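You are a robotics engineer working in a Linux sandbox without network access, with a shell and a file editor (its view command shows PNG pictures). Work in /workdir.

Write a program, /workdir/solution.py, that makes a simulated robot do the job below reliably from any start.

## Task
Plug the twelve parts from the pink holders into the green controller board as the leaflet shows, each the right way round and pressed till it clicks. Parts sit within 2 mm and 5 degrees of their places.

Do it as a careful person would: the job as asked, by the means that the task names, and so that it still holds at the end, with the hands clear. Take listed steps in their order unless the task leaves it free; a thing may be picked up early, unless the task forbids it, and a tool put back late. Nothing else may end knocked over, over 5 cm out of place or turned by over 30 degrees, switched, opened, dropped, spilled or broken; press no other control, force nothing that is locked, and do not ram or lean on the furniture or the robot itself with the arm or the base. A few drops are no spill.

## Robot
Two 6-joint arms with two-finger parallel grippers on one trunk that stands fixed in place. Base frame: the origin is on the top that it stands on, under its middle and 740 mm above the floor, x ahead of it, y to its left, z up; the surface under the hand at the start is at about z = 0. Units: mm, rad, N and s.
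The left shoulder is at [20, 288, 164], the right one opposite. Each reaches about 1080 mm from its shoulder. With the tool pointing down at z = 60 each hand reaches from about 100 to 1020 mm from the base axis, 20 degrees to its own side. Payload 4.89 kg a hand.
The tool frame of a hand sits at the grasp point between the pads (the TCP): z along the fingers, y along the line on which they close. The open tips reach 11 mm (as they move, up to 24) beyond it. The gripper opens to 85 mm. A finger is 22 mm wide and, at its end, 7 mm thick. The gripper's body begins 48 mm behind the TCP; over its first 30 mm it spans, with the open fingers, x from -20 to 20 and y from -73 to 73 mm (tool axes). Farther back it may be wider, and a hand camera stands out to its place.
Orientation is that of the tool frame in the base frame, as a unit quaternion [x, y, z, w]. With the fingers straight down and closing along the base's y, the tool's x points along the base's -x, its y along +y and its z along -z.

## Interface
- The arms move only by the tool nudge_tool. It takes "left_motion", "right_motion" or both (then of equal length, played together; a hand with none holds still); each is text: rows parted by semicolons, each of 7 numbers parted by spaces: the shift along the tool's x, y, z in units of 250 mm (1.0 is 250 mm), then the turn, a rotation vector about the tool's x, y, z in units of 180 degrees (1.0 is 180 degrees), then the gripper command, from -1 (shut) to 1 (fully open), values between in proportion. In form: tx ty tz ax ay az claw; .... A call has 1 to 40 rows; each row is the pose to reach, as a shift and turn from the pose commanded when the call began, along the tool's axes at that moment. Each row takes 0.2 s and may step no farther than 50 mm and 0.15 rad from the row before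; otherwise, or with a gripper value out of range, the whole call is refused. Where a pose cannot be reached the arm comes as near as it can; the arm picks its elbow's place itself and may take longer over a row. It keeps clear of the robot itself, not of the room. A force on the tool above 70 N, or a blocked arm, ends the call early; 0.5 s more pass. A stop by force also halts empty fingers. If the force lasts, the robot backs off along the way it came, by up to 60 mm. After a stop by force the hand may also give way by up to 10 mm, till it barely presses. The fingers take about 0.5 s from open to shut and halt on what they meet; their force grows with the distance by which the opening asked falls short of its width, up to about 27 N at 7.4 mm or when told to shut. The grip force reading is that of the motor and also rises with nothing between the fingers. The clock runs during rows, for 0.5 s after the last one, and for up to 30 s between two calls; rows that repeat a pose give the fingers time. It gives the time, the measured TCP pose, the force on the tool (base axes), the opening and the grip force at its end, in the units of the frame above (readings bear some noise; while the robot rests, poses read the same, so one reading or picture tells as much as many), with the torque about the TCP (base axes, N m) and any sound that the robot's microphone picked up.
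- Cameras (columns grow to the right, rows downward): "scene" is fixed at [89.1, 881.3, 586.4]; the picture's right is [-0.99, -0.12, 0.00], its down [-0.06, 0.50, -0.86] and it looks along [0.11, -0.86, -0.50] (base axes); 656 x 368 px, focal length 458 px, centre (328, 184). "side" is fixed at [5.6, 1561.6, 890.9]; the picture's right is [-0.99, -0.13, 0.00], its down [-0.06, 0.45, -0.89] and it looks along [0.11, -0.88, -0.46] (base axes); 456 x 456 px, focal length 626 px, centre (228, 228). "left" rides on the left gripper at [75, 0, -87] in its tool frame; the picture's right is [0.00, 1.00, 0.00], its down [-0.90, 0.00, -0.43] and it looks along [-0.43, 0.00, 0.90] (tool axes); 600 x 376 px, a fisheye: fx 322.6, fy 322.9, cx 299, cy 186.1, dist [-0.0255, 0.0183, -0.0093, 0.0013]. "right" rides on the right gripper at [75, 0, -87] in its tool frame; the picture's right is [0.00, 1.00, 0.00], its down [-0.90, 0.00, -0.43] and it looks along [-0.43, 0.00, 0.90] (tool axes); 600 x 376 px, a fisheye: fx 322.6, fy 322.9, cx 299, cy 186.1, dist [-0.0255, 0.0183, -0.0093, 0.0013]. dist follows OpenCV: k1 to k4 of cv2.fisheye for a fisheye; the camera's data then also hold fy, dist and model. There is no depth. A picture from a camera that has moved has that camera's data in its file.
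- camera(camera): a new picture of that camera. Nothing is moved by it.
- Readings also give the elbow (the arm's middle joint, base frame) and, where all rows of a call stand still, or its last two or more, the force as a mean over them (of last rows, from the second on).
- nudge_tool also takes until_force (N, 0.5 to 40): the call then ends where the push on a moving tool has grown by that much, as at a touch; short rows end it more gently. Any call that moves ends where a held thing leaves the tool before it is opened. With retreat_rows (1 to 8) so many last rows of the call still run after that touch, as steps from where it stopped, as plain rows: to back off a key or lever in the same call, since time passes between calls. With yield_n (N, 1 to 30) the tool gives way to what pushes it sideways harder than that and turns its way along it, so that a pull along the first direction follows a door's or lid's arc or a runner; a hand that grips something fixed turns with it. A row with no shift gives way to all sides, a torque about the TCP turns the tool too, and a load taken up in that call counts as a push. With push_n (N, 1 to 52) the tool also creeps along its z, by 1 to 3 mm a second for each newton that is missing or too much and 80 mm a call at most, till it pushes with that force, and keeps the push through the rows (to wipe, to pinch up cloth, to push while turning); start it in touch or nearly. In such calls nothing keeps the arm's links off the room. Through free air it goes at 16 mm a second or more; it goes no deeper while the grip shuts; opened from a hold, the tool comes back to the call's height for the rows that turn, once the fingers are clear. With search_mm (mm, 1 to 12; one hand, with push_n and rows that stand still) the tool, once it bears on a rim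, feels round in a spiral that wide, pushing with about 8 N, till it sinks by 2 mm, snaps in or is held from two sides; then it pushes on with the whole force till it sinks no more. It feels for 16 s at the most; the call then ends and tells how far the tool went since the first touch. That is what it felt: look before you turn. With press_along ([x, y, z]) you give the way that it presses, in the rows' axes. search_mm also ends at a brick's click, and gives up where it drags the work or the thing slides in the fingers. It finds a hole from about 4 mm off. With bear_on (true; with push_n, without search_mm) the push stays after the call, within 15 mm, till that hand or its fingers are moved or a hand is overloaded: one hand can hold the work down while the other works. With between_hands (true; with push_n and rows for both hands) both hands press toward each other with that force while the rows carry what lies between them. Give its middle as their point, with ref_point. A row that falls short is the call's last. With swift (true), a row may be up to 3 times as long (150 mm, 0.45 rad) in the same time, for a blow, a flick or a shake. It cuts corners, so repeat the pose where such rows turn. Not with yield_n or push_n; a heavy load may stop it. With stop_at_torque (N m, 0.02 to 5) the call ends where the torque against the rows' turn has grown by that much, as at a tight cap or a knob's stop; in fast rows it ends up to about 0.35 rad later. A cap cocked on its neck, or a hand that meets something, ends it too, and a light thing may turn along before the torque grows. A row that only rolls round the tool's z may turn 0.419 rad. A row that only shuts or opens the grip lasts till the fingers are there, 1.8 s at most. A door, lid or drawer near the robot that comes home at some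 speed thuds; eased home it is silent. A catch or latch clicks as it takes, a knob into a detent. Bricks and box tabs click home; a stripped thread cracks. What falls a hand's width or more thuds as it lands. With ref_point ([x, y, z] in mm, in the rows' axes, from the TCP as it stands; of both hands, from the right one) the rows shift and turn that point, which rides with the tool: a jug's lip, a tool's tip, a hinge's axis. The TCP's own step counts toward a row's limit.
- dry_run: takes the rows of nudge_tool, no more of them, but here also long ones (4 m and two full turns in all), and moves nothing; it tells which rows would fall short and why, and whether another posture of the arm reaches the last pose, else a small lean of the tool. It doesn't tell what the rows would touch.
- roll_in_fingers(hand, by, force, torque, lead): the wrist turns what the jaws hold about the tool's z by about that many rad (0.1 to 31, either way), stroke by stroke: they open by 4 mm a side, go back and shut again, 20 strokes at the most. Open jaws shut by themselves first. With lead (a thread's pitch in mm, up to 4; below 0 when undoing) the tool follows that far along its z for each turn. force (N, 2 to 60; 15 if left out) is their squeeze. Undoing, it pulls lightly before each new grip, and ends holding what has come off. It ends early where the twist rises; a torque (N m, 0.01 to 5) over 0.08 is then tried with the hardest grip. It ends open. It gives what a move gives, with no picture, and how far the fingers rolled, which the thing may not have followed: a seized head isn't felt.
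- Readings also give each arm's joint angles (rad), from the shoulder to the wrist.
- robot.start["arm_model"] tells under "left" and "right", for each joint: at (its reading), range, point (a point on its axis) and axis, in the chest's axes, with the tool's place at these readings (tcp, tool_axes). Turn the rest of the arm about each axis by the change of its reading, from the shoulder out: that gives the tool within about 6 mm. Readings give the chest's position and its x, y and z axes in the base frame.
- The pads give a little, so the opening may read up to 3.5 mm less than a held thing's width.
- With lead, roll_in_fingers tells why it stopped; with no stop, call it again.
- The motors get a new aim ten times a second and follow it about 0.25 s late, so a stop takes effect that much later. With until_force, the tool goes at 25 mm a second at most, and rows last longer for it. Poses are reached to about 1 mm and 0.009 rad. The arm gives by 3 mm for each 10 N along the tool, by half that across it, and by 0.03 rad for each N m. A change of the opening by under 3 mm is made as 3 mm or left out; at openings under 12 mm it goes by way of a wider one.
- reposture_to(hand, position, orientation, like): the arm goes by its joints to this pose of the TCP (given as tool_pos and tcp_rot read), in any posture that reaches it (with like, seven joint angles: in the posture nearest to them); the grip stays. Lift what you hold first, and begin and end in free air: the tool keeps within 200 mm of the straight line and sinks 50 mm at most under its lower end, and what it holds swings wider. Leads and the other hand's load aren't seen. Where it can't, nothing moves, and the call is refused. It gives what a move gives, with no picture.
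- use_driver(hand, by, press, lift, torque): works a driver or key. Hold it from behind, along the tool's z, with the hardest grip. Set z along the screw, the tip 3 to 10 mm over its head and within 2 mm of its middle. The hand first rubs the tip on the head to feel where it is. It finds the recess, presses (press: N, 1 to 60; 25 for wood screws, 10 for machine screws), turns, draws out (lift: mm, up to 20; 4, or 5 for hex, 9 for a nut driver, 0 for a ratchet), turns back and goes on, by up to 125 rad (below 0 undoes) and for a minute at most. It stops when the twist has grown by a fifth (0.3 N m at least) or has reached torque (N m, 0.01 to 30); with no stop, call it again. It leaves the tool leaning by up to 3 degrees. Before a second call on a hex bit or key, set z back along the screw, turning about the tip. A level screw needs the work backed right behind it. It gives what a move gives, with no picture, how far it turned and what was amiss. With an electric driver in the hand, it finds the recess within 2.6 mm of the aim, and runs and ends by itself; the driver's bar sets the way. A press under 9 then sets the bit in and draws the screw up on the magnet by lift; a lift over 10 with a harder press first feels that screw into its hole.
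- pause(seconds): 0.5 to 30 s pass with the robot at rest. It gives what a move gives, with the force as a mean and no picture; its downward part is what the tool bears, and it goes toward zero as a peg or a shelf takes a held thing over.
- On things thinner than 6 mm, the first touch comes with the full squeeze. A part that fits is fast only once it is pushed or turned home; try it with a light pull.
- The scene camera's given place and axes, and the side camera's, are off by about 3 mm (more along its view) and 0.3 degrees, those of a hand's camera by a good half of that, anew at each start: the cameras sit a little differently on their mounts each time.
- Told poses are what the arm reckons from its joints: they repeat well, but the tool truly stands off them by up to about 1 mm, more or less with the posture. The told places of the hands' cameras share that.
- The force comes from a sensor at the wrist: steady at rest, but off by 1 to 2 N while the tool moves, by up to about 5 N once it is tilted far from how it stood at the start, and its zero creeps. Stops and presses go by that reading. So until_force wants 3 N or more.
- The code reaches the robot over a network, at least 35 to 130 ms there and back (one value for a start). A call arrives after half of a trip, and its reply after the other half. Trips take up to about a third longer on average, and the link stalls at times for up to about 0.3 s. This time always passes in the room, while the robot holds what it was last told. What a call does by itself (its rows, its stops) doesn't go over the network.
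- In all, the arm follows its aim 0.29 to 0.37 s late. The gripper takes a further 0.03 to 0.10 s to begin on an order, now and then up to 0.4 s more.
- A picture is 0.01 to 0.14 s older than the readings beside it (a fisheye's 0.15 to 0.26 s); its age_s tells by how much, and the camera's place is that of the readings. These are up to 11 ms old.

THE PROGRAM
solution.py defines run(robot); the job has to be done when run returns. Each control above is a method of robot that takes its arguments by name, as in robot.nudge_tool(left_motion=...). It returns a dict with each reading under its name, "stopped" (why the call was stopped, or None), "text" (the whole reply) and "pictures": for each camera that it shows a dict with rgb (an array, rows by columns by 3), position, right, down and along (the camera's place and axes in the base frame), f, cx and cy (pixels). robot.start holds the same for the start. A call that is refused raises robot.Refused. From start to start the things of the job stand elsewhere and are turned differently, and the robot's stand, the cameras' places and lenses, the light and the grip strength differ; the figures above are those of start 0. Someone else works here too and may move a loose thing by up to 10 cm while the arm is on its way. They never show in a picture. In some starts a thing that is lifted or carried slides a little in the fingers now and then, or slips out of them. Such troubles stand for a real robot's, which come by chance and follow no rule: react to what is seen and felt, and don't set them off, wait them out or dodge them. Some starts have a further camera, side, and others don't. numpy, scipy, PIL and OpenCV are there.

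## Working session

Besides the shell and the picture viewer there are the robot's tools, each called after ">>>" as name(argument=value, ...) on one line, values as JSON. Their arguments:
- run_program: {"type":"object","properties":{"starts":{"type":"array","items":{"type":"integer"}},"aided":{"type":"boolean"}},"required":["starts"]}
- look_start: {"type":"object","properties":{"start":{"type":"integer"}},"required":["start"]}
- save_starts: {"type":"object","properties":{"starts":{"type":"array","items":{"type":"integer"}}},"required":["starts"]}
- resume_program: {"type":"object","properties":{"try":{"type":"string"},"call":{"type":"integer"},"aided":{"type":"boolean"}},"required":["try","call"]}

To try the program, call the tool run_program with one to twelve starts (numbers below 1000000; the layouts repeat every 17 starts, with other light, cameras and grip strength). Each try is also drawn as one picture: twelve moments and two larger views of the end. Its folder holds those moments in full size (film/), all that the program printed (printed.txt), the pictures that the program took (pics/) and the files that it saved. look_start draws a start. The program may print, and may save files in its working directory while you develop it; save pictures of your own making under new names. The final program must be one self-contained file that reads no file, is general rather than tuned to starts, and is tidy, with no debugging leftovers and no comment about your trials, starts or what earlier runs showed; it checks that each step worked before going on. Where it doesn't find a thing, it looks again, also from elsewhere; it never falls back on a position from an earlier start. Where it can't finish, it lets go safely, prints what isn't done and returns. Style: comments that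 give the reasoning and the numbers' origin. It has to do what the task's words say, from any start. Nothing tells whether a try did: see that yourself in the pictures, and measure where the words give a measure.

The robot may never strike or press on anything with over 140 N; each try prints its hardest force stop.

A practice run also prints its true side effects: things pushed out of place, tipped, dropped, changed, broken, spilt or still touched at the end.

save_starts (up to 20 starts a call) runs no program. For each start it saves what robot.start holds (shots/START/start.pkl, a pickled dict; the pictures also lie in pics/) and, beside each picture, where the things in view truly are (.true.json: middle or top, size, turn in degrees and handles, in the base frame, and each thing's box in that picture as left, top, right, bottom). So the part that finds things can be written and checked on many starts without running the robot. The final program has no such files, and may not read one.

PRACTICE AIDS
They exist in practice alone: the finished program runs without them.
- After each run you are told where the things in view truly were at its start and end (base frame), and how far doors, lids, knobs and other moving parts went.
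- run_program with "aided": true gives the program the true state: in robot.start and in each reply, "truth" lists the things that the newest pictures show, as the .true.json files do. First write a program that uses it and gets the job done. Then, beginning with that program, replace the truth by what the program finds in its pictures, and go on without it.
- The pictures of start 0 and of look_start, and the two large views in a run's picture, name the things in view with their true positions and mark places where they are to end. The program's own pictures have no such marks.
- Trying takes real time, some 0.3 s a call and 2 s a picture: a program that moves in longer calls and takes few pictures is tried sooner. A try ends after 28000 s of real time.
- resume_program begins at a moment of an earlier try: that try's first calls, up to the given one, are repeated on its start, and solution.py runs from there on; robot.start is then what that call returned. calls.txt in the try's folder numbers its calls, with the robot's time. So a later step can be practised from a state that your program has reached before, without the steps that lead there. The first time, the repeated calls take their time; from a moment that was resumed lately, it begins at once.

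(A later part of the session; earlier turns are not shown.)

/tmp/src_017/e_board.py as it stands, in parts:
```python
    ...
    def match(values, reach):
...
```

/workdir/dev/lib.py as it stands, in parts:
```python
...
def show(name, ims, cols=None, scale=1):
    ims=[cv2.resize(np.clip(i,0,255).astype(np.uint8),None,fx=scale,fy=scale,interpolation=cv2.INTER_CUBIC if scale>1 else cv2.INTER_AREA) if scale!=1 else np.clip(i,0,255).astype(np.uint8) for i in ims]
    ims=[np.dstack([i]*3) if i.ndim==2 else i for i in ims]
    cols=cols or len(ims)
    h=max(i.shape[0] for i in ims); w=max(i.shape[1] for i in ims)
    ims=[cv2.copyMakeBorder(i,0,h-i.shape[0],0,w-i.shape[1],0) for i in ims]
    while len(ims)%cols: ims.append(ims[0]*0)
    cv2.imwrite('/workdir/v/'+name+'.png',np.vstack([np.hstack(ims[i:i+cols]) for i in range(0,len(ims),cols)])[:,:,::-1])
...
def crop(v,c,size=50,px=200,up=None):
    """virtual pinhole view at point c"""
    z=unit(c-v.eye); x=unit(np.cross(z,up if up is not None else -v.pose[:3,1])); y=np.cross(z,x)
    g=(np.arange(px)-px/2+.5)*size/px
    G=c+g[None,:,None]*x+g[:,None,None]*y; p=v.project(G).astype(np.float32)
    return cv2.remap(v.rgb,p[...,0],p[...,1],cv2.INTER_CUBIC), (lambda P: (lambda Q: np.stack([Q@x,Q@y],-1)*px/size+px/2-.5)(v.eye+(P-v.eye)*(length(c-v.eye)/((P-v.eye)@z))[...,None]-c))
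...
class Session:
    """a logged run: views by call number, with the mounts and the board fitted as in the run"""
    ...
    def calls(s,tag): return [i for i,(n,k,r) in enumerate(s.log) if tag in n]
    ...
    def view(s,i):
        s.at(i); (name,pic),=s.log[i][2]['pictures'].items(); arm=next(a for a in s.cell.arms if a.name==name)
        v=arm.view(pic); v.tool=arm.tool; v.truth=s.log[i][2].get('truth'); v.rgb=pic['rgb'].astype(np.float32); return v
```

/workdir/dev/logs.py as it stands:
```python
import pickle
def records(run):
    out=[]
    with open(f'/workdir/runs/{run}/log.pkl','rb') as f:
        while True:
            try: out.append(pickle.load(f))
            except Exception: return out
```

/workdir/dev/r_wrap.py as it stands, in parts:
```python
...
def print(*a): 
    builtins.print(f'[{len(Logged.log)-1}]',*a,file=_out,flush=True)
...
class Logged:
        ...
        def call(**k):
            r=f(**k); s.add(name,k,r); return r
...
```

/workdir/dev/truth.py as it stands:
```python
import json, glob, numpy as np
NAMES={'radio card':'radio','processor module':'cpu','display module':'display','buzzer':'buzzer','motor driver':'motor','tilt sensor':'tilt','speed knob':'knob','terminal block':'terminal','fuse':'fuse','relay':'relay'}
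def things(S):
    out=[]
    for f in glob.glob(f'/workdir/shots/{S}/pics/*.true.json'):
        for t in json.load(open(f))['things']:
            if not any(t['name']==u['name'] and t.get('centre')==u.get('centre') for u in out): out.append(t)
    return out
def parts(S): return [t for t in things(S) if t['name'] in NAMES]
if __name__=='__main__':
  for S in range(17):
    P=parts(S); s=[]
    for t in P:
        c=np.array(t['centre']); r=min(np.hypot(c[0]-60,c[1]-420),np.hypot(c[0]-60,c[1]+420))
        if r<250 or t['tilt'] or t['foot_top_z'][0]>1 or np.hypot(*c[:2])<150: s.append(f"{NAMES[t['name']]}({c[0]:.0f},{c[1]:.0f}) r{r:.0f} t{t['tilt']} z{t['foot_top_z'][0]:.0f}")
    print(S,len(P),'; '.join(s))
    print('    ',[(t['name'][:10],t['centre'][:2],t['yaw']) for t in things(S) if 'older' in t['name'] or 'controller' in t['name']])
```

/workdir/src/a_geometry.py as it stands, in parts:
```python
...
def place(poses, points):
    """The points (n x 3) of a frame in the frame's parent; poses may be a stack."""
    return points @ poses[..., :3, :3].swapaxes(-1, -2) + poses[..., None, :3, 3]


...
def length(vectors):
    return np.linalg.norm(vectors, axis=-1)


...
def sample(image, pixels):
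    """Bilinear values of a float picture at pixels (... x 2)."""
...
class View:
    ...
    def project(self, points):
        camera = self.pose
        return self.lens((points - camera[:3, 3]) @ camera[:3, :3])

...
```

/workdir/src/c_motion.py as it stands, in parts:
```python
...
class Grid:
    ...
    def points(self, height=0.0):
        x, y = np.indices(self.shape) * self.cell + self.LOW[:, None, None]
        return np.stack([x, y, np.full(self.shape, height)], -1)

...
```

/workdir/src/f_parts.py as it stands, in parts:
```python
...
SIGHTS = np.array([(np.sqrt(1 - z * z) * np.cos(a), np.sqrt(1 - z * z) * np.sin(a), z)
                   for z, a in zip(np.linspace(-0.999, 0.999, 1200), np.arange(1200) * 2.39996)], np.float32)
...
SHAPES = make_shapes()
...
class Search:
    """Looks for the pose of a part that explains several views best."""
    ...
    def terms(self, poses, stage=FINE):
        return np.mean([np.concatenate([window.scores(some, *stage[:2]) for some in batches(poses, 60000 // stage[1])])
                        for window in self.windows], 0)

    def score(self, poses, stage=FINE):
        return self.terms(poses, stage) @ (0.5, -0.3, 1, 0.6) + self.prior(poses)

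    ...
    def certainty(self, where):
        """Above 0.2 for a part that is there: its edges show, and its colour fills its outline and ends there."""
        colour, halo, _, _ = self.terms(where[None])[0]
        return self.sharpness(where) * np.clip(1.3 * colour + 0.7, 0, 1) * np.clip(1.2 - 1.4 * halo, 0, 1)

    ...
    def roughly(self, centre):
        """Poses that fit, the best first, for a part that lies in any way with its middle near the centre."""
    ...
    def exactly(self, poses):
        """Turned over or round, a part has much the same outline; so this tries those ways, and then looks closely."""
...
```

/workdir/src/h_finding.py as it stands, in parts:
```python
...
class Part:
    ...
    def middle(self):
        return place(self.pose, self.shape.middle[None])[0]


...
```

```bash
cd /workdir && sed -n 1,2p runs/020_start4/out.txt | cut -c1-700; sed -n 36,140p runs/020_start4/out.txt | cut -c1-200
```

```text
[38] board 0.52 [310.49 -90.17  -0.14] 6 [ 0.78 -0.83  0.94 -0.    0.01  0.  ] [-0.36  0.85 -0.69 -0.   -0.    0.  ]
[38]    found cpu [434. 101.  10.] 0.54 fuse [341. 272.   6.] 0.51 relay [183. -30.  14.] 0.47 tilt [260. 290.   9.] 0.47 display [ 402. -286.   10.] 0.46 motor [ 237. -463.   13.] 0.44 knob [ 147. -151.   11.] 0.39 terminal [ 409. -113.   10.] 0.39 radio [192. 146.  10.] 0.39 motor [158.  25.  12.] 0.37 terminal [ 172. -364.   11.] 0.35 buzzer [719.  -5.  13.] 0.24 in 14
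[98] ('buzzer', 87, 53) 217.2
[104]    examine buzzer n2 [736.2  -6.3  19.1] yaw -22 z -0.74 c 0.03 lead -0.08 [-0.34  0.04  0.1  -0.  ]
[104]       truth [('buzzer', [147.0, -151.0, 10.0], 45.0, 0)]
[111]    found buzzer [342. -61.  20.] 0.14 in 3
[115]    examine buzzer n2 [369.6 -55.   18.3] yaw 101 z -0.08 c 0.21 lead 0.03 [ 0.06  0.08  0.27 -0.  ]
[118]    examine buzzer n3 [362.3 -56.   19.8] yaw -75 z 0.10 c 0.14 lead 0.00 [ 0.02  0.1   0.19 -0.  ]
[120]    examine buzzer n4 [367.4 -55.3  22.7] yaw -82 z -0.94 c 0.12 lead 0.02 [-0.12  0.12  0.23 -0.  ]
[120]       truth [('cpu', [363.0, -61.0, 22.0], -90.0, 0), ('buzzer', [147.0, -151.0, 10.0], 45.0, 0)]
[120]    found buzzer [342. -61.  20.] 0.14 in 3
[124]    examine buzzer n2 [370.5 -57.8  22.3] yaw 91 z -0.72 c 0.14 lead 0.00 [-0.12  0.06  0.25 -0.  ]
[126]    examine buzzer n3 [361.8 -55.   26.1] yaw -177 z -0.04 c 0.10 lead 0.00 [-0.15  0.08  0.2  -0.  ]
[126]       truth [('cpu', [363.0, -61.0, 22.0], -90.0, 0), ('buzzer', [147.0, -151.0, 10.0], 45.0, 0)]
[126]    found buzzer [342. -61.  20.] 0.14 in 3
[130]    examine buzzer n2 [368.3 -54.8  24.6] yaw 98 z -0.79 c 0.13 lead 0.02 [-0.08  0.06  0.23 -0.  ]
[132]    examine buzzer n3 [369.6 -54.7  20.9] yaw 176 z 0.12 c 0.09 lead 0.00 [-0.08  0.06  0.16 -0.  ]
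[132]       truth [('cpu', [363.0, -61.0, 22.0], -90.0, 0), ('buzzer', [147.0, -151.0, 10.0], 45.0, 0)]
[149]    found buzzer [  76. -128.   10.] 0.35 in 8
[154]    examine buzzer n2 [  75.8 -129.5    9.9] yaw 120 z -0.98 c 0.28 lead 0.03 [ 0.36  0.01  0.28 -0.  ]
[156]    examine buzzer n3 [  76.  -129.3   10.2] yaw -179 z -0.98 c 0.30 lead 0.04 [ 0.35  0.    0.3  -0.  ]
[158]    examine buzzer n4 [  75.9 -129.1   10.5] yaw 162 z -0.94 c 0.27 lead 0.03 [ 0.3   0.    0.27 -0.  ]
[158]       truth [('knob', [75.0, -128.0, 9.0], -108.0, 0)]
[158]    move left cost 20.2 plugs False width 24.0 play 5.0 lean 135 tilt 25 goal tilt 45 [495. 125.  12.]
[163]    hover 0.30 [ 0.48 -0.2   0.17  2.15 -2.46 -8.83]
[165]    down [ 0.33 -0.03  0.03  0.   -0.   -0.  ] None
[166]    gap 22.0 of 24.0 force [-0.2  0.1 -0.5] 23.5
[169]    STOPPED stopped in row 8 (left hand): the held thing left the tool; the commanded pose is now the measured one
[169]    recover from: the left hand has lost its load
[170] TROUBLE the left hand has lost its load
[179]    found buzzer [431.  90.   8.] 0.35 in 3
[183]    examine buzzer n2 [431.4  93.1   7.5] yaw -142 z 0.99 c 0.38 lead 0.00 [0.6  0.02 0.3  0.14]
[185]    examine buzzer n3 [431.4  93.1   7.8] yaw -142 z 0.99 c 0.36 lead 0.01 [0.5  0.02 0.29 0.14]
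[188]    examine buzzer n4 [431.5  92.9   7.6] yaw -143 z 0.99 c 0.31 lead 0.00 [0.52 0.01 0.24 0.14]
[188]       truth [('knob', [431.0, 92.0, 9.0], 59.0, 180)]
[188]    move left cost 2.1 plugs True width 24.0 play 5.0 lean 0 tilt 6 goal tilt 0 [ 363. -177.   13.]
[192]    hover 0.25 [-1.   -0.62 -0.08  0.02  0.08 -0.81]
[194]    down [-0.2   0.64  0.21  0.   -0.   -0.  ] None
[195]    gap 21.7 of 24.0 force [-0.1 -0.2  0.1] 23.8
[199]    held 0.12 slid 0.0 [0.25 1.88 0.  ] [-0.  -0.7  0. ]
[199]    board 0.59 [-0.1   0.28 -0.    0.    0.    0.  ]
[200]    aim [-0.73  0.47  8.99]
[201]    push [1.37 2.87 3.49] [-2.6  0.6  7.3] None [[1.7, 2.6, -1.1]] 
[202]    push [2.27 2.27 3.19] [-2.   2.1 13.7] None [] 
[203]    push [2.17 2.27 3.19] [-2.5 -0.6 15.4] None [] 
[204]    push [2.67 2.07 3.19] [ 0.4 -1.3 15. ] None [] 
[205]    push [2.07 2.27 3.19] [-2.5  2.1 14. ] None [] 
[206]    push [3.27 2.17 3.19] [ 0.1  1.6 16. ] None [] 
[207]    push [2.17 2.27 3.09] [-2.5 -0.6 15.4] None [] 
[208]    push [2.17 2.27 3.09] [-5.5  3.4 31.2] None [] 
[208]    recover from: the buzzer doesn't go in
[213]    held 0.15 slid 0.0 [-0.14  0.63 -0.  ] [ 0.   2.6 -0. ]
[215]    set down [ 0.1  0.5 -4.9] [-0.1  0.   0.2]
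[218] TROUBLE the buzzer doesn't go in
[224]    examine buzzer n2 [491.4 115.1   6.5] yaw 6 z 0.99 c 0.31 lead 0.02 [0.36 0.01 0.24 0.16]
[226]    examine buzzer n3 [491.5 115.    6.4] yaw 18 z 1.00 c 0.30 lead 0.02 [0.46 0.01 0.22 0.16]
[229]    examine buzzer n4 [491.5 115.    6.4] yaw 3 z 1.00 c 0.27 lead 0.02 [0.48 0.01 0.2  0.16]
[229]       truth [('knob', [491.0, 116.0, 9.0], 60.0, 180)]
[229]    move left cost 2.1 plugs True width 24.0 play 5.0 lean 0 tilt 4 goal tilt 0 [ 363. -177.   13.]
[232]    hover 0.28 [ 0.46  1.01  0.06 -0.09  0.2  -2.98]
[234]    down [ 0.37 -0.16 -0.33 -0.   -0.    0.01] None
[235]    gap 22.0 of 24.0 force [ 0.1 -0.2  0.5] 23.7
[240]    held 0.13 slid 0.0 [ 0.03  0.63 -0.  ] [0.  3.2 0. ]
[240]    board 0.56 [-0.24  0.03 -0.    0.    0.    0.  ]
[241]    aim [-0.24 -0.83  9.25]
[242]    push [ 0.66  1.57 -0.45] [-2.  -0.8  6.9] None [[0.7, 2.1, -3.4]] 
[242]    push [ 0.66  1.57 -0.45] [-2.  -0.8  6.9] None [[0.7, 2.1, -3.4]] 
[250]    examine buzzer n2 [ 364.8 -176.5   20.3] yaw 98 z 1.00 c 0.19 lead 0.00 [ 0.42  0.04  0.2  -0.01]
[252]    examine buzzer n3 [ 364.3 -175.4   25.3] yaw -51 z 1.00 c 0.26 lead 0.01 [0.39 0.04 0.22 0.09]
[254]    examine buzzer n4 [ 364.3 -175.4   25.8] yaw 71 z 1.00 c 0.30 lead 0.01 [0.42 0.1  0.25 0.11]
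[254]       truth [('knob', [365.0, -176.0, 29.0], -31.0, 180)]
[254]    move left cost 2.1 plugs True width 24.0 play 5.0 lean 0 tilt 1 goal tilt 0 [ 363. -177.   13.]
[258]    hover 0.39 [-0.67  0.06 -0.01 -0.03 -0.06  3.21]
[260]    down [ 0.05 -0.11 -0.54  0.    0.    0.01] None
[261]    gap 22.0 of 24.0 force [-0.1 -0.2  0.4] 23.8
[266]    held 0.15 slid 0.0 [ 0.18 -0.14  0.  ] [-0.   0.2  0. ]
[266]    board 0.68 [-0.12 -0.01  0.    0.    0.    0.  ]
[267]    aim [-0.73 -0.34  9.44]
[268]    push [-1.03  1.86 -0.66] [-2.6 -2.2  9. ] None [[-1.2, 2.1, -2.6]] 
[268]    push [-1.03  1.86 -0.66] [-2.6 -2.2  9. ] None [[-1.2, 2.1, -2.6]] 
[276]    examine buzzer n2 [ 360.8 -175.4   25.3] yaw -101 z 0.98 c 0.33 lead 0.00 [0.44 0.02 0.26 0.13]
[279]    examine buzzer n3 [ 361.9 -175.9   25.9] yaw -131 z 0.99 c 0.31 lead 0.02 [0.53 0.09 0.25 0.12]
[281]    examine buzzer n4 [ 362.4 -174.9   26.1] yaw -109 z 1.00 c 0.29 lead 0.01 [0.49 0.12 0.23 0.12]
[281]       truth [('knob', [362.0, -175.0, 29.0], 166.0, 180)]
[281]    move left cost 2.1 plugs True width 24.0 play 5.0 lean 0 tilt 0 goal tilt 0 [ 363. -177.   13.]
[284]    hover 0.30 [ -0.73  -0.68  -0.01   0.04   0.15 -18.96]
[284]    recover from: the buzzer has moved
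[285] TROUBLE the buzzer has moved
[290]    examine buzzer n2 [ 362.6 -175.6   24.3] yaw 53 z 0.98 c 0.30 lead 0.02 [0.35 0.06 0.23 0.14]
[293]    examine buzzer n3 [ 362.4 -174.7   25.6] yaw 91 z 0.99 c 0.29 lead 0.00 [0.37 0.06 0.24 0.1 ]
[295]    examine buzzer n4 [ 362.4 -174.8   25.6] yaw 177 z 1.00 c 0.27 lead 0.00 [0.45 0.09 0.22 0.09]
[295]       truth [('knob', [362.0, -175.0, 29.0], 166.0, 180)]
[295]    move left cost 2.1 plugs True width 24.0 play 5.0 lean 0 tilt 4 goal tilt 0 [ 363. -177.   13.]
[298]    hover 0.26 [ 0.38  1.28 -0.01 -0.27  0.11  4.42]
[300]    down [ 0.06  0.05 -0.37 -0.01 -0.   -0.01] None
[301]    gap 22.0 of 24.0 force [0.1 0.2 1.2] 23.9
[305]    held 0.15 slid 0.0 [-0.9   0.61  0.  ] [-0.  -0.4 -0. ]
[305]    board 0.65 [-0.16  0.21 -0.    0.    0.    0.  ]
[306]    aim [0.74 0.24 8.8 ]
[307]    push [-0.76 -2.36 -0.8 ] [1.8 0.  9.6] None [[-1.4, -2.2, -3.0]] 
[307]    push [-0.76 -2.36 -0.8 ] [1.8 0.  9.6] None [[-1.4, -2.2, -3.0]] 
[315]    examine buzzer n2 [ 362.8 -180.    25.3] yaw -59 z 0.99 c 0.32 lead 0.02 [0.28 0.01 0.26 0.12]
[317]    examine buzzer n3 [ 362.6 -178.9   25.1] yaw -81 z 1.00 c 0.32 lead 0.01 [0.4  0.07 0.27 0.11]
[320]    examine buzzer n4 [ 362.6 -178.9   25.3] yaw -127 z 1.00 c 0.27 lead 0.01 [0.43 0.06 0.23 0.09]
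[320]       truth [('knob', [363.0, -180.0, 29.0], -104.0, 180)]
[320]    move left cost 2.1 plugs True width 24.0 play 5.0 lean 0 tilt 1 goal tilt 0 [ 363. -177.   13.]
[323]    hover 0.27 [ 0.47 -0.11 -0.01  0.03 -0.04  2.71]
```

```bash
cd /workdir && cat dev/lib.py; sed -n 266,368p runs/020_start4/out.txt | grep -E "examine|truth|gap|TROUBLE|found" | cut -c1-200 | head -50
```

```text
import glob, pickle, sys, time, os, re
for _f in sorted(glob.glob('/workdir/src/[a-y]_*.py')):
    exec(compile(open(_f).read(), _f, 'exec'))
np.set_printoptions(precision=2, suppress=True, linewidth=200)
sys.path.insert(0, '/workdir/dev')
def show(name, ims, cols=None, scale=1):
    ims=[cv2.resize(np.clip(i,0,255).astype(np.uint8),None,fx=scale,fy=scale,interpolation=cv2.INTER_CUBIC if scale>1 else cv2.INTER_AREA) if scale!=1 else np.clip(i,0,255).astype(np.uint8) for i in ims]
    ims=[np.dstack([i]*3) if i.ndim==2 else i for i in ims]
    cols=cols or len(ims)
    h=max(i.shape[0] for i in ims); w=max(i.shape[1] for i in ims)
    ims=[cv2.copyMakeBorder(i,0,h-i.shape[0],0,w-i.shape[1],0) for i in ims]
    while len(ims)%cols: ims.append(ims[0]*0)
    cv2.imwrite('/workdir/v/'+name+'.png',np.vstack([np.hstack(ims[i:i+cols]) for i in range(0,len(ims),cols)])[:,:,::-1])
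class Replay:
    """stands in for the robot: gives the readings of a log"""
    class Refused(Exception): pass
    def __init__(s,log): s.start=log[0][2]
def load_views(run, mounts=None):
    """(tag, arm, view, truth) for each picture of a logged run"""
    log=pickle.load(open(f'/workdir/runs/{run}/log.pkl','rb')); rob=Replay(log); cell=Cell(rob); out=[]
    for tag,k,r in log:
        if 'left_tool_pos' in r: cell.readings=r
        for name,pic in r.get('pictures',{}).items():
            if name in SIDES:
                arm=next(a for a in cell.arms if a.name==name)
                rob.camera=lambda camera,r=r: r
                v=arm.look(); v.tool=arm.tool; v.gap=arm.gap
            else:
                v=View(pic); cell.mask_robot(v)
            v.tag=tag; v.name=name; v.truth=r.get('truth'); out.append(v)
    return cell,out
def ortho(v,G):
    px=v.project(G); return sample(v.rgb,px), v.shows(px)&((G-v.eye)@v.pose[:3,2]>0)
from truth import NAMES
def crop(v,c,size=50,px=200,up=None):
    """virtual pinhole view at point c"""
    z=unit(c-v.eye); x=unit(np.cross(z,up if up is not None else -v.pose[:3,1])); y=np.cross(z,x)
    g=(np.arange(px)-px/2+.5)*size/px
    G=c+g[None,:,None]*x+g[:,None,None]*y; p=v.project(G).astype(np.float32)
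    return cv2.remap(v.rgb,p[...,0],p[...,1],cv2.INTER_CUBIC), (lambda P: (lambda Q: np.stack([Q@x,Q@y],-1)*px/size+px/2-.5)(v.eye+(P-v.eye)*(length(c-v.eye)/((P-v.eye)@z))[...,None]-c))
def part_sets(V):
    out={}
    for v in V:
        m=re.search(r'part (\w+) (-?\d+) (-?\d+)',v.tag)
        if m:
            c=np.array([float(m[2]),float(m[3])]); T=[t for t in v.truth if t['name'] in NAMES and length(t['centre'][:2]-c)<6]
            e=out.setdefault(m[0],[m[1],None,[]]); e[2].append(v)
            if T: e[1]=T[0]
    return [e for e in out.values() if e[1]]
RUNS=['015_start%d'%s for s in (18,19,24,26,31,33)]
def prepared(run, verbose=False):
    cell,V=load_views(run); b=Bench(); casts={}
    for v in V:
        if v.name=='side': continue
        casts[v.name]=balance(v,casts.get(v.name))
        if 'part' not in v.tag and 'board' not in v.tag: b.add(v)
    g=[T for T in b.rectangles(b.green,BOARD_HALF) if T[0,3]<600][0]
    B=[v for v in V if 'board' in v.tag]; T=rough_board(min(B,key=lambda v:length(v.eye-g[:3,3])),g)
    B+=[v for v in V if 'survey' in v.tag]
    T,share=fit_board(B,T,(5,5,.3,.03),[a.mount for a in cell.arms],reaches=(5,4,3,2,2,1.5,1.5))
    if verbose:
        print(run,T[:3,3],np.degrees(np.arctan2(T[1,0],T[0,0])).round(2),round(share,2),*[a.mount*(1,1,1,57.3,57.3,57.3) for a in cell.arms])
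        print('   ',*[ (lambda r:f'{v.name[0]} {offset(T,r[0])[[0,1]]} {r[1]:.2f}')(fit_board([v],T,(3,3,.01,.01))) for v in B[:6]])
    b.board=T; b.update(); return cell,V,b
def fatten(v):
    if not hasattr(v,'smooth'):
        v.rgb=v.rgb.astype(np.float32); v.smooth=cv2.GaussianBlur(v.rgb,(0,0),0.7); v.colours=(log_colours(v.smooth)+v.cast).astype(np.float32)
    return v
def dataset(run):
    return pickle.load(open(f'/tmp/{run}.pkl','rb'))
def overlay(v,shape,T,c,size=52,px=200):
    im,pr=crop(v,c,size,px); im=im.clip(0,255).astype(np.uint8).copy()
    s=((v.eye-place(T,shape.middle[None])[0])@T[:3,:3]@SIGHTS.T).argmax()
    for p in pr(place(T,shape.edge_points[shape.edge_weights[s]>0])): cv2.circle(im,tuple(np.rint(p*4).astype(int)),2,(0,255,255),-1,cv2.LINE_AA,2)
    m=(shape.print_weights[s]>0)&(np.abs(shape.pattern)>.62)
    for p in pr(place(T,shape.print_points[m])).astype(int):
        if 0<=p.min() and p.max()<px: im[p[1],p[0]]=(255,0,255)
    return im
def describe(T): return np.degrees(np.arctan2(T[1,0],T[0,0])), np.degrees(np.arccos(T[2,2].clip(-1,1)))
from logs import records
class Session:
    """a logged run: views by call number, with the mounts and the board fitted as in the run"""
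    def __init__(s,run):
        s.run=run; s.log=records(run); s.rob=Replay(s.log); s.cell=Cell(s.rob)
        for arm in s.cell.arms: arm.frame=arm.view(s.log[0][2]['pictures'][arm.name])
        f=f'/tmp/sess_{run}.pkl'
        if not os.path.exists(f):
            b=Bench(); S=[s.view(i) for i in s.calls('map_bench/see/look')][:9]; B=[s.view(i) for i in s.calls('measure_board/see/look')]
            for v in S: b.add(v)
            g=[T for T in b.rectangles(b.green,BOARD_HALF) if T[0,3]<600][0]
            T,share=fit_board(B+S,rough_board(min(B,key=lambda v:length(v.eye-g[:3,3])),g),(5,5,.3,.03),[a.mount for a in s.cell.arms],reaches=(5,4,3,2,2,1.5,1.5))
            pickle.dump((T,[a.mount for a in s.cell.arms]),open(f,'wb'))
        s.board,m=pickle.load(open(f,'rb'))
        for a,x in zip(s.cell.arms,m): a.mount[:]=x
    def calls(s,tag): return [i for i,(n,k,r) in enumerate(s.log) if tag in n]
    def at(s,i):
        s.cell.readings=next(r for n,k,r in s.log[i::-1] if 'left_tool_pos' in r)
    def view(s,i):
        s.at(i); (name,pic),=s.log[i][2]['pictures'].items(); arm=next(a for a in s.cell.arms if a.name==name)
        v=arm.view(pic); v.tool=arm.tool; v.truth=s.log[i][2].get('truth'); v.rgb=pic['rgb'].astype(np.float32); return v
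[567]    examine knob n2 [ 147.9 -150.8   13.2] yaw -65 z -0.98 c 0.46 lead 0.01 [0.62 0.09 0.43 0.06]
[569]    examine knob n3 [ 147.  -150.7   12.5] yaw 46 z 1.00 c 0.44 lead 0.01 [0.52 0.1  0.39 0.1 ]
[572]    examine knob n4 [ 147.2 -151.2   12.6] yaw 37 z -0.99 c 0.42 lead 0.00 [0.53 0.08 0.4  0.03]
[572]       truth [('buzzer', [147.0, -151.0, 10.0], 45.0, 0)]
[577] TROUBLE the knob has moved
[582]    examine knob n2 [ 146.8 -150.5   12.1] yaw 55 z 0.98 c 0.29 lead 0.00 [0.61 0.27 0.3  0.09]
[585]    examine knob n3 [ 146.  -150.3   11.2] yaw 45 z 0.99 c 0.29 lead 0.05 [0.48 0.22 0.26 0.12]
[588]    examine knob n4 [ 146.6 -150.3   12.2] yaw 51 z 0.99 c 0.33 lead 0.04 [0.45 0.15 0.27 0.12]
[588]       truth [('buzzer', [147.0, -151.0, 10.0], 45.0, 0)]
[594]    gap 23.9 of 21.8 force [ 0.4 -0.2  1.2] 24.4
[596] TROUBLE the fingers stand 24 mm apart, which is not the knob
[601]    examine knob n2 [ 147.5 -150.7   11.8] yaw 50 z 0.99 c 0.40 lead 0.03 [0.71 0.09 0.31 0.17]
[603]    examine knob n3 [ 148.4 -151.4   11.2] yaw 53 z 0.99 c 0.38 lead 0.06 [0.57 0.09 0.31 0.13]
[606]    examine knob n4 [ 147.5 -150.8   12.7] yaw 48 z 0.99 c 0.34 lead 0.02 [0.46 0.07 0.27 0.13]
[606]       truth [('buzzer', [148.0, -151.0, 10.0], 44.0, 0)]
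[612]    gap 23.9 of 21.8 force [ 0.3 -0.1  0.6] 23.9
[614] TROUBLE the fingers stand 24 mm apart, which is not the knob
[619]    examine knob n2 [ 148.1 -150.2   11.7] yaw 55 z 0.99 c 0.37 lead 0.01 [0.64 0.11 0.31 0.12]
[621]    examine knob n3 [ 147.5 -150.4   11.5] yaw 47 z 1.00 c 0.34 lead 0.00 [0.45 0.1  0.28 0.12]
[624]    examine knob n4 [ 148.3 -150.2   11.9] yaw -118 z -1.00 c 0.36 lead 0.02 [0.51 0.08 0.34 0.05]
[624]       truth [('buzzer', [148.0, -151.0, 10.0], 44.0, 0)]
[632]    gap 23.6 of 21.8 force [ 0.2  2.1 -0.3] 23.8
[645] TROUBLE the right hand stopped 19 mm short (None)
[650]    examine knob n2 [485.6 112.7  13.7] yaw -41 z 0.21 c 0.23 lead 0.03 [ 0.55  0.12  0.23 -0.  ]
[652]    examine knob n3 [485.7 112.1  13.6] yaw 154 z -0.16 c 0.31 lead 0.02 [ 0.32  0.09  0.31 -0.01]
[655]    examine knob n4 [485.7 112.1  13.9] yaw 158 z -0.17 c 0.30 lead 0.40 [ 0.24  0.07  0.31 -0.01]
[655]       truth [('buzzer', [486.0, 112.0, 12.0], -28.0, 91)]
[662]    gap 23.2 of 21.8 force [ 0.5 -0.6  1.6] 23.7
[677]    examine knob n2 [489.2 110.7  12.7] yaw 155 z 0.99 c 0.38 lead 0.00 [0.54 0.1  0.3  0.15]
[679]    examine knob n3 [489.1 110.5  12.3] yaw -98 z -0.99 c 0.40 lead 0.02 [0.47 0.1  0.38 0.05]
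[682]    examine knob n4 [489.2 110.5  12.3] yaw -53 z -0.99 c 0.37 lead 0.06 [0.49 0.09 0.35 0.04]
[682]       truth [('buzzer', [489.0, 111.0, 10.0], 163.0, 0)]
[689]    gap 23.9 of 21.8 force [ 0.7 -0.1  0.4] 23.8
[691] TROUBLE the fingers stand 24 mm apart, which is not the knob
[696]    examine knob n2 [488.3 110.4  11.8] yaw 173 z 0.98 c 0.39 lead 0.05 [0.66 0.08 0.34 0.1 ]
[698]    examine knob n3 [488.6 110.3  11.7] yaw 166 z 0.99 c 0.35 lead 0.03 [0.51 0.08 0.3  0.1 ]
[701]    examine knob n4 [488.7 110.8  12. ] yaw 173 z 0.99 c 0.37 lead 0.06 [0.44 0.07 0.31 0.12]
[701]       truth [('buzzer', [489.0, 111.0, 10.0], 163.0, 0)]
[707]    gap 23.9 of 21.8 force [-0.1  0.2  0.2] 24.1
[709] TROUBLE the fingers stand 24 mm apart, which is not the knob
[714]    examine knob n2 [489.4 110.2  14.9] yaw -160 z -0.96 c 0.27 lead 0.02 [0.66 0.27 0.31 0.04]
[717]    examine knob n3 [488.9 110.8  13.2] yaw 154 z 0.97 c 0.34 lead 0.05 [0.51 0.16 0.29 0.11]
[719]    examine knob n4 [488.4 110.7  13.2] yaw 167 z 0.97 c 0.30 lead 0.03 [0.5  0.15 0.25 0.11]
[719]       truth [('buzzer', [488.0, 110.0, 10.0], 164.0, 0)]
[726]    gap 23.6 of 21.8 force [ 0.9 -1.2  0.9] 23.3
[748]    examine knob n2 [ 314.1 -118.9   14.1] yaw 175 z 0.12 c 0.35 lead 0.02 [ 0.58  0.14  0.35 -0.  ]
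[750]    examine knob n3 [ 314.2 -119.4   15.3] yaw 2 z -0.09 c 0.27 lead 0.00 [0.31 0.1  0.26 0.03]
[752]    examine knob n4 [ 315.9 -119.3   15.7] yaw 0 z -0.10 c 0.20 lead 0.00 [0.2  0.08 0.19 0.03]
[752]       truth [('buzzer', [331.0, -115.0, 27.0], -98.0, 105)]
[752] TROUBLE no way to grip the knob
```

```bash
cd /workdir && cat > dev/t_see.py <<'EOF'
import sys; sys.path.insert(0,'/workdir/dev')
from lib import *
# usage: t_see.py run x y z call...
S=Session(sys.argv[1]); ims=[]
args=sys.argv[2:]; c=None
for a in args:
    if ',' in a: c=np.array([float(x) for x in a.split(',')]); continue
    i=int(a); i=max(j for j in S.calls('look') if j<=i and 'pictures' in S.log[j][2])
    v=S.view(i); ims.append(crop(v,c,56,220)[0])
show('see',ims,5)
EOF
python dev/t_see.py 020_start4 147,-151,10 565 567 569 572 576 75,-128,9 152 154 156 158 163 431,92,9 181 183 185 188 192 489,111,10 675 677 679 682 686
```

```text
(no output)
```

View /workdir/v/see.png

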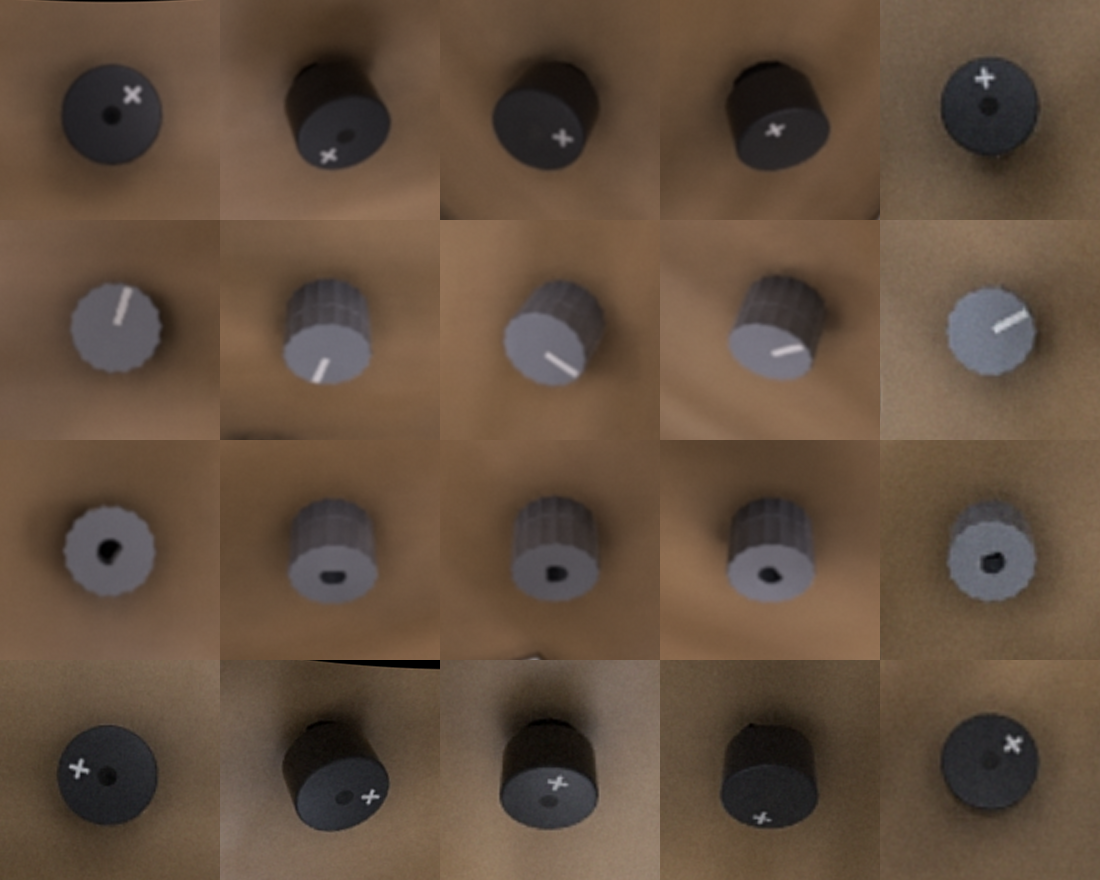

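```bash
cd /workdir && ls runs; cat dev/logs.py; cat dev/truth.py | head -40; du -sh runs; df -h /workdir | tail -1
```

```text
002_start1
003_start0
004_start0
006_start17
007_start4
008_start4
009_start4
010_start4
011_start4
012_start4
013_start10
014_start10
014_start14
014_start2
015_start18
015_start19
015_start24
015_start26
015_start31
015_start33
016_start19
016_start2
016_start36
017_start0
017_start1
017_start16
017_start9
018_start9
019_start1
019_start14
019_start16
019_start2
020_start3
020_start33
020_start4
020_start5
020_start6
020_start7
import pickle
def records(run):
    out=[]
    with open(f'/workdir/runs/{run}/log.pkl','rb') as f:
        while True:
            try: out.append(pickle.load(f))
            except Exception: return out
import json, glob, numpy as np
NAMES={'radio card':'radio','processor module':'cpu','display module':'display','buzzer':'buzzer','motor driver':'motor','tilt sensor':'tilt','speed knob':'knob','terminal block':'terminal','fuse':'fuse','relay':'relay'}
def things(S):
    out=[]
    for f in glob.glob(f'/workdir/shots/{S}/pics/*.true.json'):
        for t in json.load(open(f))['things']:
            if not any(t['name']==u['name'] and t.get('centre')==u.get('centre') for u in out): out.append(t)
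    return out
def parts(S): return [t for t in things(S) if t['name'] in NAMES]
if __name__=='__main__':
  for S in range(17):
    P=parts(S); s=[]
    for t in P:
        c=np.array(t['centre']); r=min(np.hypot(c[0]-60,c[1]-420),np.hypot(c[0]-60,c[1]+420))
        if r<250 or t['tilt'] or t['foot_top_z'][0]>1 or np.hypot(*c[:2])<150: s.append(f"{NAMES[t['name']]}({c[0]:.0f},{c[1]:.0f}) r{r:.0f} t{t['tilt']} z{t['foot_top_z'][0]:.0f}")
    print(S,len(P),'; '.join(s))
    print('    ',[(t['name'][:10],t['centre'][:2],t['yaw']) for t in things(S) if 'older' in t['name'] or 'controller' in t['name']])
2.3G	runs
/dev/vda        252G  4.1G   78G   6% /
```

```bash
cd /workdir && cat > dev/t_kind.py <<'EOF'
import sys; sys.path.insert(0,'/workdir/dev')
from lib import *
# collects the close looks at grey parts: windows of views, with the truth
out=[]
for run in sys.argv[1:]:
    try: S=Session(run)
    except Exception as e: print(run,'fail',e); continue
    looks=S.calls('examine/see/look'); lines=open(f'/workdir/runs/{run}/out.txt').read().split('\n')
    last=None; count={}
    for l in lines:
        m=re.match(r'\[(\d+)\]\s+examine (\w+) n(\d) \[(.*?)\]',l)
        if m: last=(int(m[1]),m[2],int(m[3]),np.array(m[4].split(),float)); continue
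        m=re.match(r'\[(\d+)\]\s+truth (.*)',l)
        if m and last:
            T=[t for t in eval(m[2]) if length(np.array(t[1][:2])-last[3][:2])<8]
            if T and T[0][0] in('radio','display','buzzer','knob'):
                key=(T[0][0],T[0][3]//30); count[key]=count.get(key,0)+1
                if count[key]<=2:
                    ids=[i for i in looks if i<=last[0]][-last[2]:]
                    out.append((run,ids,T[0]))
            last=None
pickle.dump(out,open('/tmp/kinds.pkl','wb'))
print(len(out)); 
import collections; print(collections.Counter((t[0],t[3]//30*30) for _,_,t in out))
EOF
python dev/t_kind.py $(ls runs | grep -E "^0(16|17|19|20)")
```

```text
016_start19 fail [Errno 2] No such file or directory: '/workdir/runs/016_start19/log.pkl'
016_start2 fail [Errno 2] No such file or directory: '/workdir/runs/016_start2/log.pkl'
016_start36 fail [Errno 2] No such file or directory: '/workdir/runs/016_start36/log.pkl'
67
Counter({('buzzer', 90): 12, ('buzzer', 0): 11, ('radio', 0): 10, ('display', 0): 10, ('knob', 0): 10, ('knob', 90): 5, ('radio', 90): 4, ('buzzer', 180): 2, ('knob', 180): 2, ('display', 60): 1})
```

```bash
cd /workdir && cat > dev/t_kind2.py <<'EOF'
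import sys; sys.path.insert(0,'/workdir/dev')
from lib import *
data=pickle.load(open('/tmp/kinds.pkl','rb')); S=None; half=int(sys.argv[1])
KINDS=['radio','display','buzzer','knob']; res=[]
for n,(run,ids,T) in enumerate(data):
    if (n>=len(data)//2)!=half: continue
    if S is None or S.run!=run: S=Session(run)
    V=[S.view(i) for i in ids[:2]]; c=np.array(T[1]); row={}; t0=time.time()
    for k in KINDS:
        s=Search(SHAPES[k],V,c); p=s.exactly(s.roughly(c))[0]
        row[k]=(s.score(p[None])[0],s.certainty(p),s.terms(p[None])[0],p)
    # brightness of the true body
    sh=SHAPES[T[0]]; p=row[T[0]][3]; b=[]
    for v in V:
        sight=((v.eye-place(p,sh.middle[None])[0])@p[:3,:3]@SIGHTS.T).argmax()
        w=(sh.face_weights[sight]>0.2)&(sh.paints==0)
        b+=list(sample(v.colours,v.project(place(p,sh.points[w])))[:,2])
    res.append((run,ids,T,row))
    print(run[:3],run[9:],f'{T[0]:8s} t{T[3]:3d}',' | '.join(f'{k[:3]} {row[k][0]:.2f} {row[k][1]:.2f}' for k in KINDS),'bright',np.percentile(b,[20,50,80]), 'BAD' if max(KINDS,key=lambda k:row[k][0])!=T[0] else '', 'badc' if max(KINDS,key=lambda k:row[k][1])!=T[0] else '',flush=True)
pickle.dump(res,open(f'/tmp/kinds_res{half}.pkl','wb'))
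EOF
export OMP_NUM_THREADS=1 OPENBLAS_NUM_THREADS=1; time (python dev/t_kind2.py 0 > /tmp/k0.txt & python dev/t_kind2.py 1 > /tmp/k1.txt; wait); cat /tmp/k0.txt /tmp/k1.txt | sort -k3,3 -k4,5
```

```text
019 1 buzzer   t  0 rad 0.29 0.15 | dis 0.22 0.10 | buz 0.97 0.55 | kno 0.77 0.42 bright [3.71 3.99 4.11]  
019 14 buzzer   t  0 rad 0.31 0.13 | dis 0.23 0.09 | buz 0.99 0.56 | kno 0.70 0.40 bright [3.5  3.99 4.23]  
019 16 buzzer   t  0 rad 0.31 0.12 | dis 0.22 0.09 | buz 1.01 0.60 | kno 0.66 0.41 bright [3.45 4.1  4.3 ]  
019 2 buzzer   t  0 rad 0.28 0.11 | dis 0.24 0.09 | buz 1.01 0.57 | kno 0.71 0.34 bright [3.57 4.01 4.1 ]  
020 3 buzzer   t  0 rad 0.21 0.10 | dis 0.15 0.07 | buz 0.79 0.49 | kno 0.64 0.37 bright [3.87 3.99 4.08]  
020 33 buzzer   t  0 rad 0.29 0.10 | dis 0.21 0.08 | buz 0.94 0.56 | kno 0.64 0.39 bright [3.34 4.06 4.29]  
020 4 buzzer   t  0 rad 0.31 0.12 | dis 0.24 0.09 | buz 0.92 0.51 | kno 0.63 0.31 bright [3.65 4.15 4.42]  
020 4 buzzer   t  0 rad 0.31 0.12 | dis 0.24 0.11 | buz 0.96 0.53 | kno 0.75 0.45 bright [3.46 3.94 4.17]  
020 5 buzzer   t  0 rad 0.25 0.10 | dis 0.18 0.07 | buz 0.88 0.50 | kno 0.65 0.39 bright [3.55 4.02 4.13]  
020 6 buzzer   t  0 rad 0.31 0.11 | dis 0.24 0.10 | buz 0.99 0.58 | kno 0.68 0.41 bright [3.58 4.1  4.47]  
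020 7 buzzer   t  0 rad 0.30 0.14 | dis 0.23 0.11 | buz 1.01 0.59 | kno 0.79 0.42 bright [3.68 4.03 4.12]  
019 1 buzzer   t 91 rad 0.15 0.10 | dis 0.18 0.07 | buz 0.66 0.34 | kno 0.55 0.27 bright [3.46 3.79 3.96]  
019 1 buzzer   t 91 rad 0.19 0.12 | dis 0.17 0.08 | buz 0.77 0.42 | kno 0.59 0.32 bright [3.55 3.81 4.03]  
019 14 buzzer   t 91 rad 0.22 0.12 | dis 0.17 0.09 | buz 0.56 0.37 | kno 0.56 0.24 bright [3.86 4.   4.31] BAD 
019 16 buzzer   t 91 rad 0.23 0.13 | dis 0.18 0.11 | buz 0.57 0.33 | kno 0.60 0.25 bright [3.77 4.03 4.19] BAD 
019 2 buzzer   t 91 rad 0.22 0.12 | dis 0.23 0.10 | buz 0.78 0.41 | kno 0.50 0.23 bright [3.31 3.75 3.98]  
020 33 buzzer   t 91 rad 0.15 0.10 | dis 0.13 0.06 | buz 0.68 0.46 | kno 0.54 0.35 bright [3.57 3.77 4.02]  
020 33 buzzer   t 91 rad 0.28 0.15 | dis 0.25 0.09 | buz 0.75 0.40 | kno 0.58 0.33 bright [3.28 3.77 4.15]  
020 4 buzzer   t 91 rad 0.24 0.15 | dis 0.24 0.12 | buz 0.70 0.42 | kno 0.50 0.25 bright [3.39 3.77 4.04]  
020 5 buzzer   t 91 rad 0.18 0.10 | dis 0.13 0.07 | buz 0.68 0.43 | kno 0.55 0.28 bright [3.74 3.94 4.11]  
020 5 buzzer   t 91 rad 0.32 0.13 | dis 0.27 0.12 | buz 0.77 0.39 | kno 0.47 0.28 bright [3.07 3.96 4.28]  
020 7 buzzer   t 91 rad 0.24 0.11 | dis 0.21 0.07 | buz 0.78 0.42 | kno 0.50 0.20 bright [3.23 3.88 4.19]  
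020 4 buzzer   t105 rad 0.19 0.14 | dis 0.25 0.11 | buz 0.72 0.37 | kno 0.36 0.27 bright [3.2  3.61 3.85]  
019 14 buzzer   t180 rad 0.32 0.12 | dis 0.20 0.09 | buz 0.85 0.51 | kno 0.60 0.33 bright [3.51 4.04 4.3 ]  
020 4 buzzer   t180 rad 0.25 0.16 | dis 0.25 0.15 | buz 0.90 0.54 | kno 0.53 0.39 bright [3.25 3.77 3.95]  
019 14 display  t  0 rad 0.34 0.26 | dis 0.97 0.61 | buz 0.55 0.14 | kno 0.62 0.27 bright [3.48 3.91 4.16]  
019 16 display  t  0 rad 0.26 0.19 | dis 0.81 0.50 | buz 0.48 0.13 | kno 0.50 0.22 bright [3.58 3.88 4.13]  
019 16 display  t  0 rad 0.43 0.31 | dis 1.00 0.67 | buz 0.47 0.11 | kno 0.54 0.15 bright [3.75 4.09 4.32]  
019 2 display  t  0 rad 0.32 0.24 | dis 0.90 0.55 | buz 0.54 0.16 | kno 0.58 0.27 bright [3.51 3.88 4.18]  
020 3 display  t  0 rad 0.26 0.16 | dis 0.81 0.56 | buz 0.46 0.17 | kno 0.51 0.24 bright [3.52 3.91 4.17]  
020 33 display  t  0 rad 0.40 0.21 | dis 0.95 0.63 | buz 0.44 0.08 | kno 0.50 0.18 bright [3.51 3.98 4.34]  
020 4 display  t  0 rad 0.28 0.20 | dis 0.88 0.53 | buz 0.52 0.14 | kno 0.54 0.29 bright [3.41 3.77 4.17]  
020 5 display  t  0 rad 0.37 0.19 | dis 0.90 0.59 | buz 0.45 0.08 | kno 0.35 0.19 bright [3.3  3.81 4.31]  
020 6 display  t  0 rad 0.38 0.20 | dis 0.94 0.58 | buz 0.46 0.10 | kno 0.43 0.19 bright [3.29 3.76 4.56]  
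019 1 display  t 18 rad 0.31 0.13 | dis 0.77 0.47 | buz 0.44 0.11 | kno 0.54 0.11 bright [3.82 4.11 4.41]  
020 7 display  t 63 rad 0.37 0.16 | dis 0.54 0.41 | buz 0.42 0.12 | kno 0.45 0.13 bright [3.42 4.04 4.25]  
019 1 knob     t  0 rad 0.33 0.12 | dis -0.02 0.04 | buz 0.34 0.24 | kno 1.02 0.57 bright [4.56 4.93 5.05]  
019 14 knob     t  0 rad 0.33 0.13 | dis 0.04 0.05 | buz 0.39 0.28 | kno 0.94 0.51 bright [4.38 4.77 5.01]  
019 16 knob     t  0 rad 0.34 0.11 | dis 0.12 0.07 | buz 0.53 0.32 | kno 0.90 0.46 bright [4.39 4.71 4.85]  
019 2 knob     t  0 rad 0.35 0.13 | dis 0.07 0.06 | buz 0.46 0.32 | kno 1.01 0.54 bright [3.95 4.75 5.01]  
020 3 knob     t  0 rad 0.33 0.11 | dis 0.11 0.06 | buz 0.52 0.29 | kno 0.87 0.43 bright [3.94 4.94 5.  ]  
020 33 knob     t  0 rad 0.31 0.12 | dis 0.06 0.06 | buz 0.42 0.31 | kno 0.85 0.40 bright [4.03 5.06 5.1 ]  
020 4 knob     t  0 rad 0.34 0.10 | dis 0.08 0.05 | buz 0.51 0.31 | kno 0.98 0.51 bright [4.45 4.82 4.97]  
020 5 knob     t  0 rad 0.33 0.12 | dis -0.02 0.04 | buz 0.36 0.26 | kno 1.05 0.58 bright [4.52 4.85 5.05]  
020 6 knob     t  0 rad 0.34 0.12 | dis 0.00 0.04 | buz 0.38 0.28 | kno 1.03 0.57 bright [4.56 4.82 5.02]  
020 7 knob     t  0 rad 0.32 0.12 | dis 0.04 0.04 | buz 0.43 0.31 | kno 0.98 0.52 bright [4.48 4.84 4.99]  
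019 16 knob     t 90 rad 0.35 0.13 | dis 0.05 0.06 | buz 0.30 0.20 | kno 0.98 0.49 bright [4.28 4.68 4.92]  
019 16 knob     t 90 rad 0.37 0.20 | dis 0.10 0.08 | buz 0.44 0.28 | kno 0.93 0.47 bright [4.17 4.85 5.01]  
020 33 knob     t 90 rad 0.32 0.20 | dis 0.10 0.07 | buz 0.42 0.28 | kno 0.83 0.31 bright [4.11 4.89 5.09]  
020 33 knob     t 90 rad 0.34 0.13 | dis 0.08 0.08 | buz 0.39 0.22 | kno 1.02 0.53 bright [4.34 4.62 4.87]  
020 4 knob     t 90 rad 0.24 0.10 | dis 0.12 0.07 | buz 0.32 0.17 | kno 0.51 0.27 bright [4.02 4.54 4.95]  
020 4 knob     t180 rad 0.31 0.14 | dis 0.11 0.06 | buz 0.53 0.33 | kno 1.05 0.62 bright [3.92 4.83 4.92]  
020 4 knob     t180 rad 0.39 0.21 | dis 0.14 0.07 | buz 0.69 0.38 | kno 1.09 0.58 bright [4.39 4.66 4.77]  
019 14 radio    t  0 rad 0.95 0.54 | dis 0.28 0.21 | buz 0.28 0.22 | kno 0.72 0.25 bright [4.78 4.94 5.13]  
019 16 radio    t  0 rad 0.78 0.40 | dis 0.18 0.12 | buz 0.14 0.12 | kno 0.65 0.20 bright [4.32 5.03 5.34]  
019 2 radio    t  0 rad 0.81 0.35 | dis 0.02 0.01 | buz 0.03 0.05 | kno 0.67 0.20 bright [4.87 5.2  5.46]  
020 3 radio    t  0 rad 0.79 0.53 | dis 0.10 0.06 | buz 0.22 0.14 | kno 0.81 0.41 bright [4.78 4.91 5.06] BAD 
020 33 radio    t  0 rad 0.81 0.41 | dis 0.19 0.14 | buz 0.22 0.16 | kno 0.68 0.21 bright [4.34 5.02 5.22]  
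020 4 radio    t  0 rad 0.84 0.51 | dis 0.10 0.05 | buz 0.20 0.14 | kno 0.72 0.24 bright [4.48 5.   5.21]  
020 5 radio    t  0 rad 1.01 0.70 | dis 0.01 0.00 | buz 0.01 0.02 | kno 0.74 0.29 bright [4.54 5.   5.2 ]  
020 6 radio    t  0 rad 0.89 0.50 | dis 0.09 0.05 | buz 0.13 0.10 | kno 0.75 0.33 bright [4.67 5.12 5.19]  
020 7 radio    t  0 rad 0.89 0.51 | dis 0.05 0.01 | buz 0.12 0.04 | kno 0.76 0.25 bright [4.83 5.21 5.33]  
019 1 radio    t 12 rad 0.82 0.28 | dis 0.10 0.09 | buz 0.09 0.10 | kno 0.62 0.08 bright [4.59 4.92 5.29]  
019 2 radio    t 90 rad 0.64 0.30 | dis 0.03 0.04 | buz 0.04 0.07 | kno 0.50 0.08 bright [4.69 5.4  5.49]  
019 2 radio    t 90 rad 0.77 0.44 | dis 0.30 0.22 | buz 0.34 0.18 | kno 0.46 0.13 bright [4.24 5.33 5.49]  
020 5 radio    t 90 rad 0.65 0.34 | dis 0.09 0.08 | buz 0.14 0.09 | kno 0.60 0.15 bright [4.83 5.47 5.57]  
020 5 radio    t 90 rad 0.68 0.38 | dis 0.13 0.09 | buz 0.24 0.15 | kno 0.53 0.17 bright [4.66 5.3  5.44]  
real	1m46.707s
user	3m27.094s
sys	0m1.577s
```

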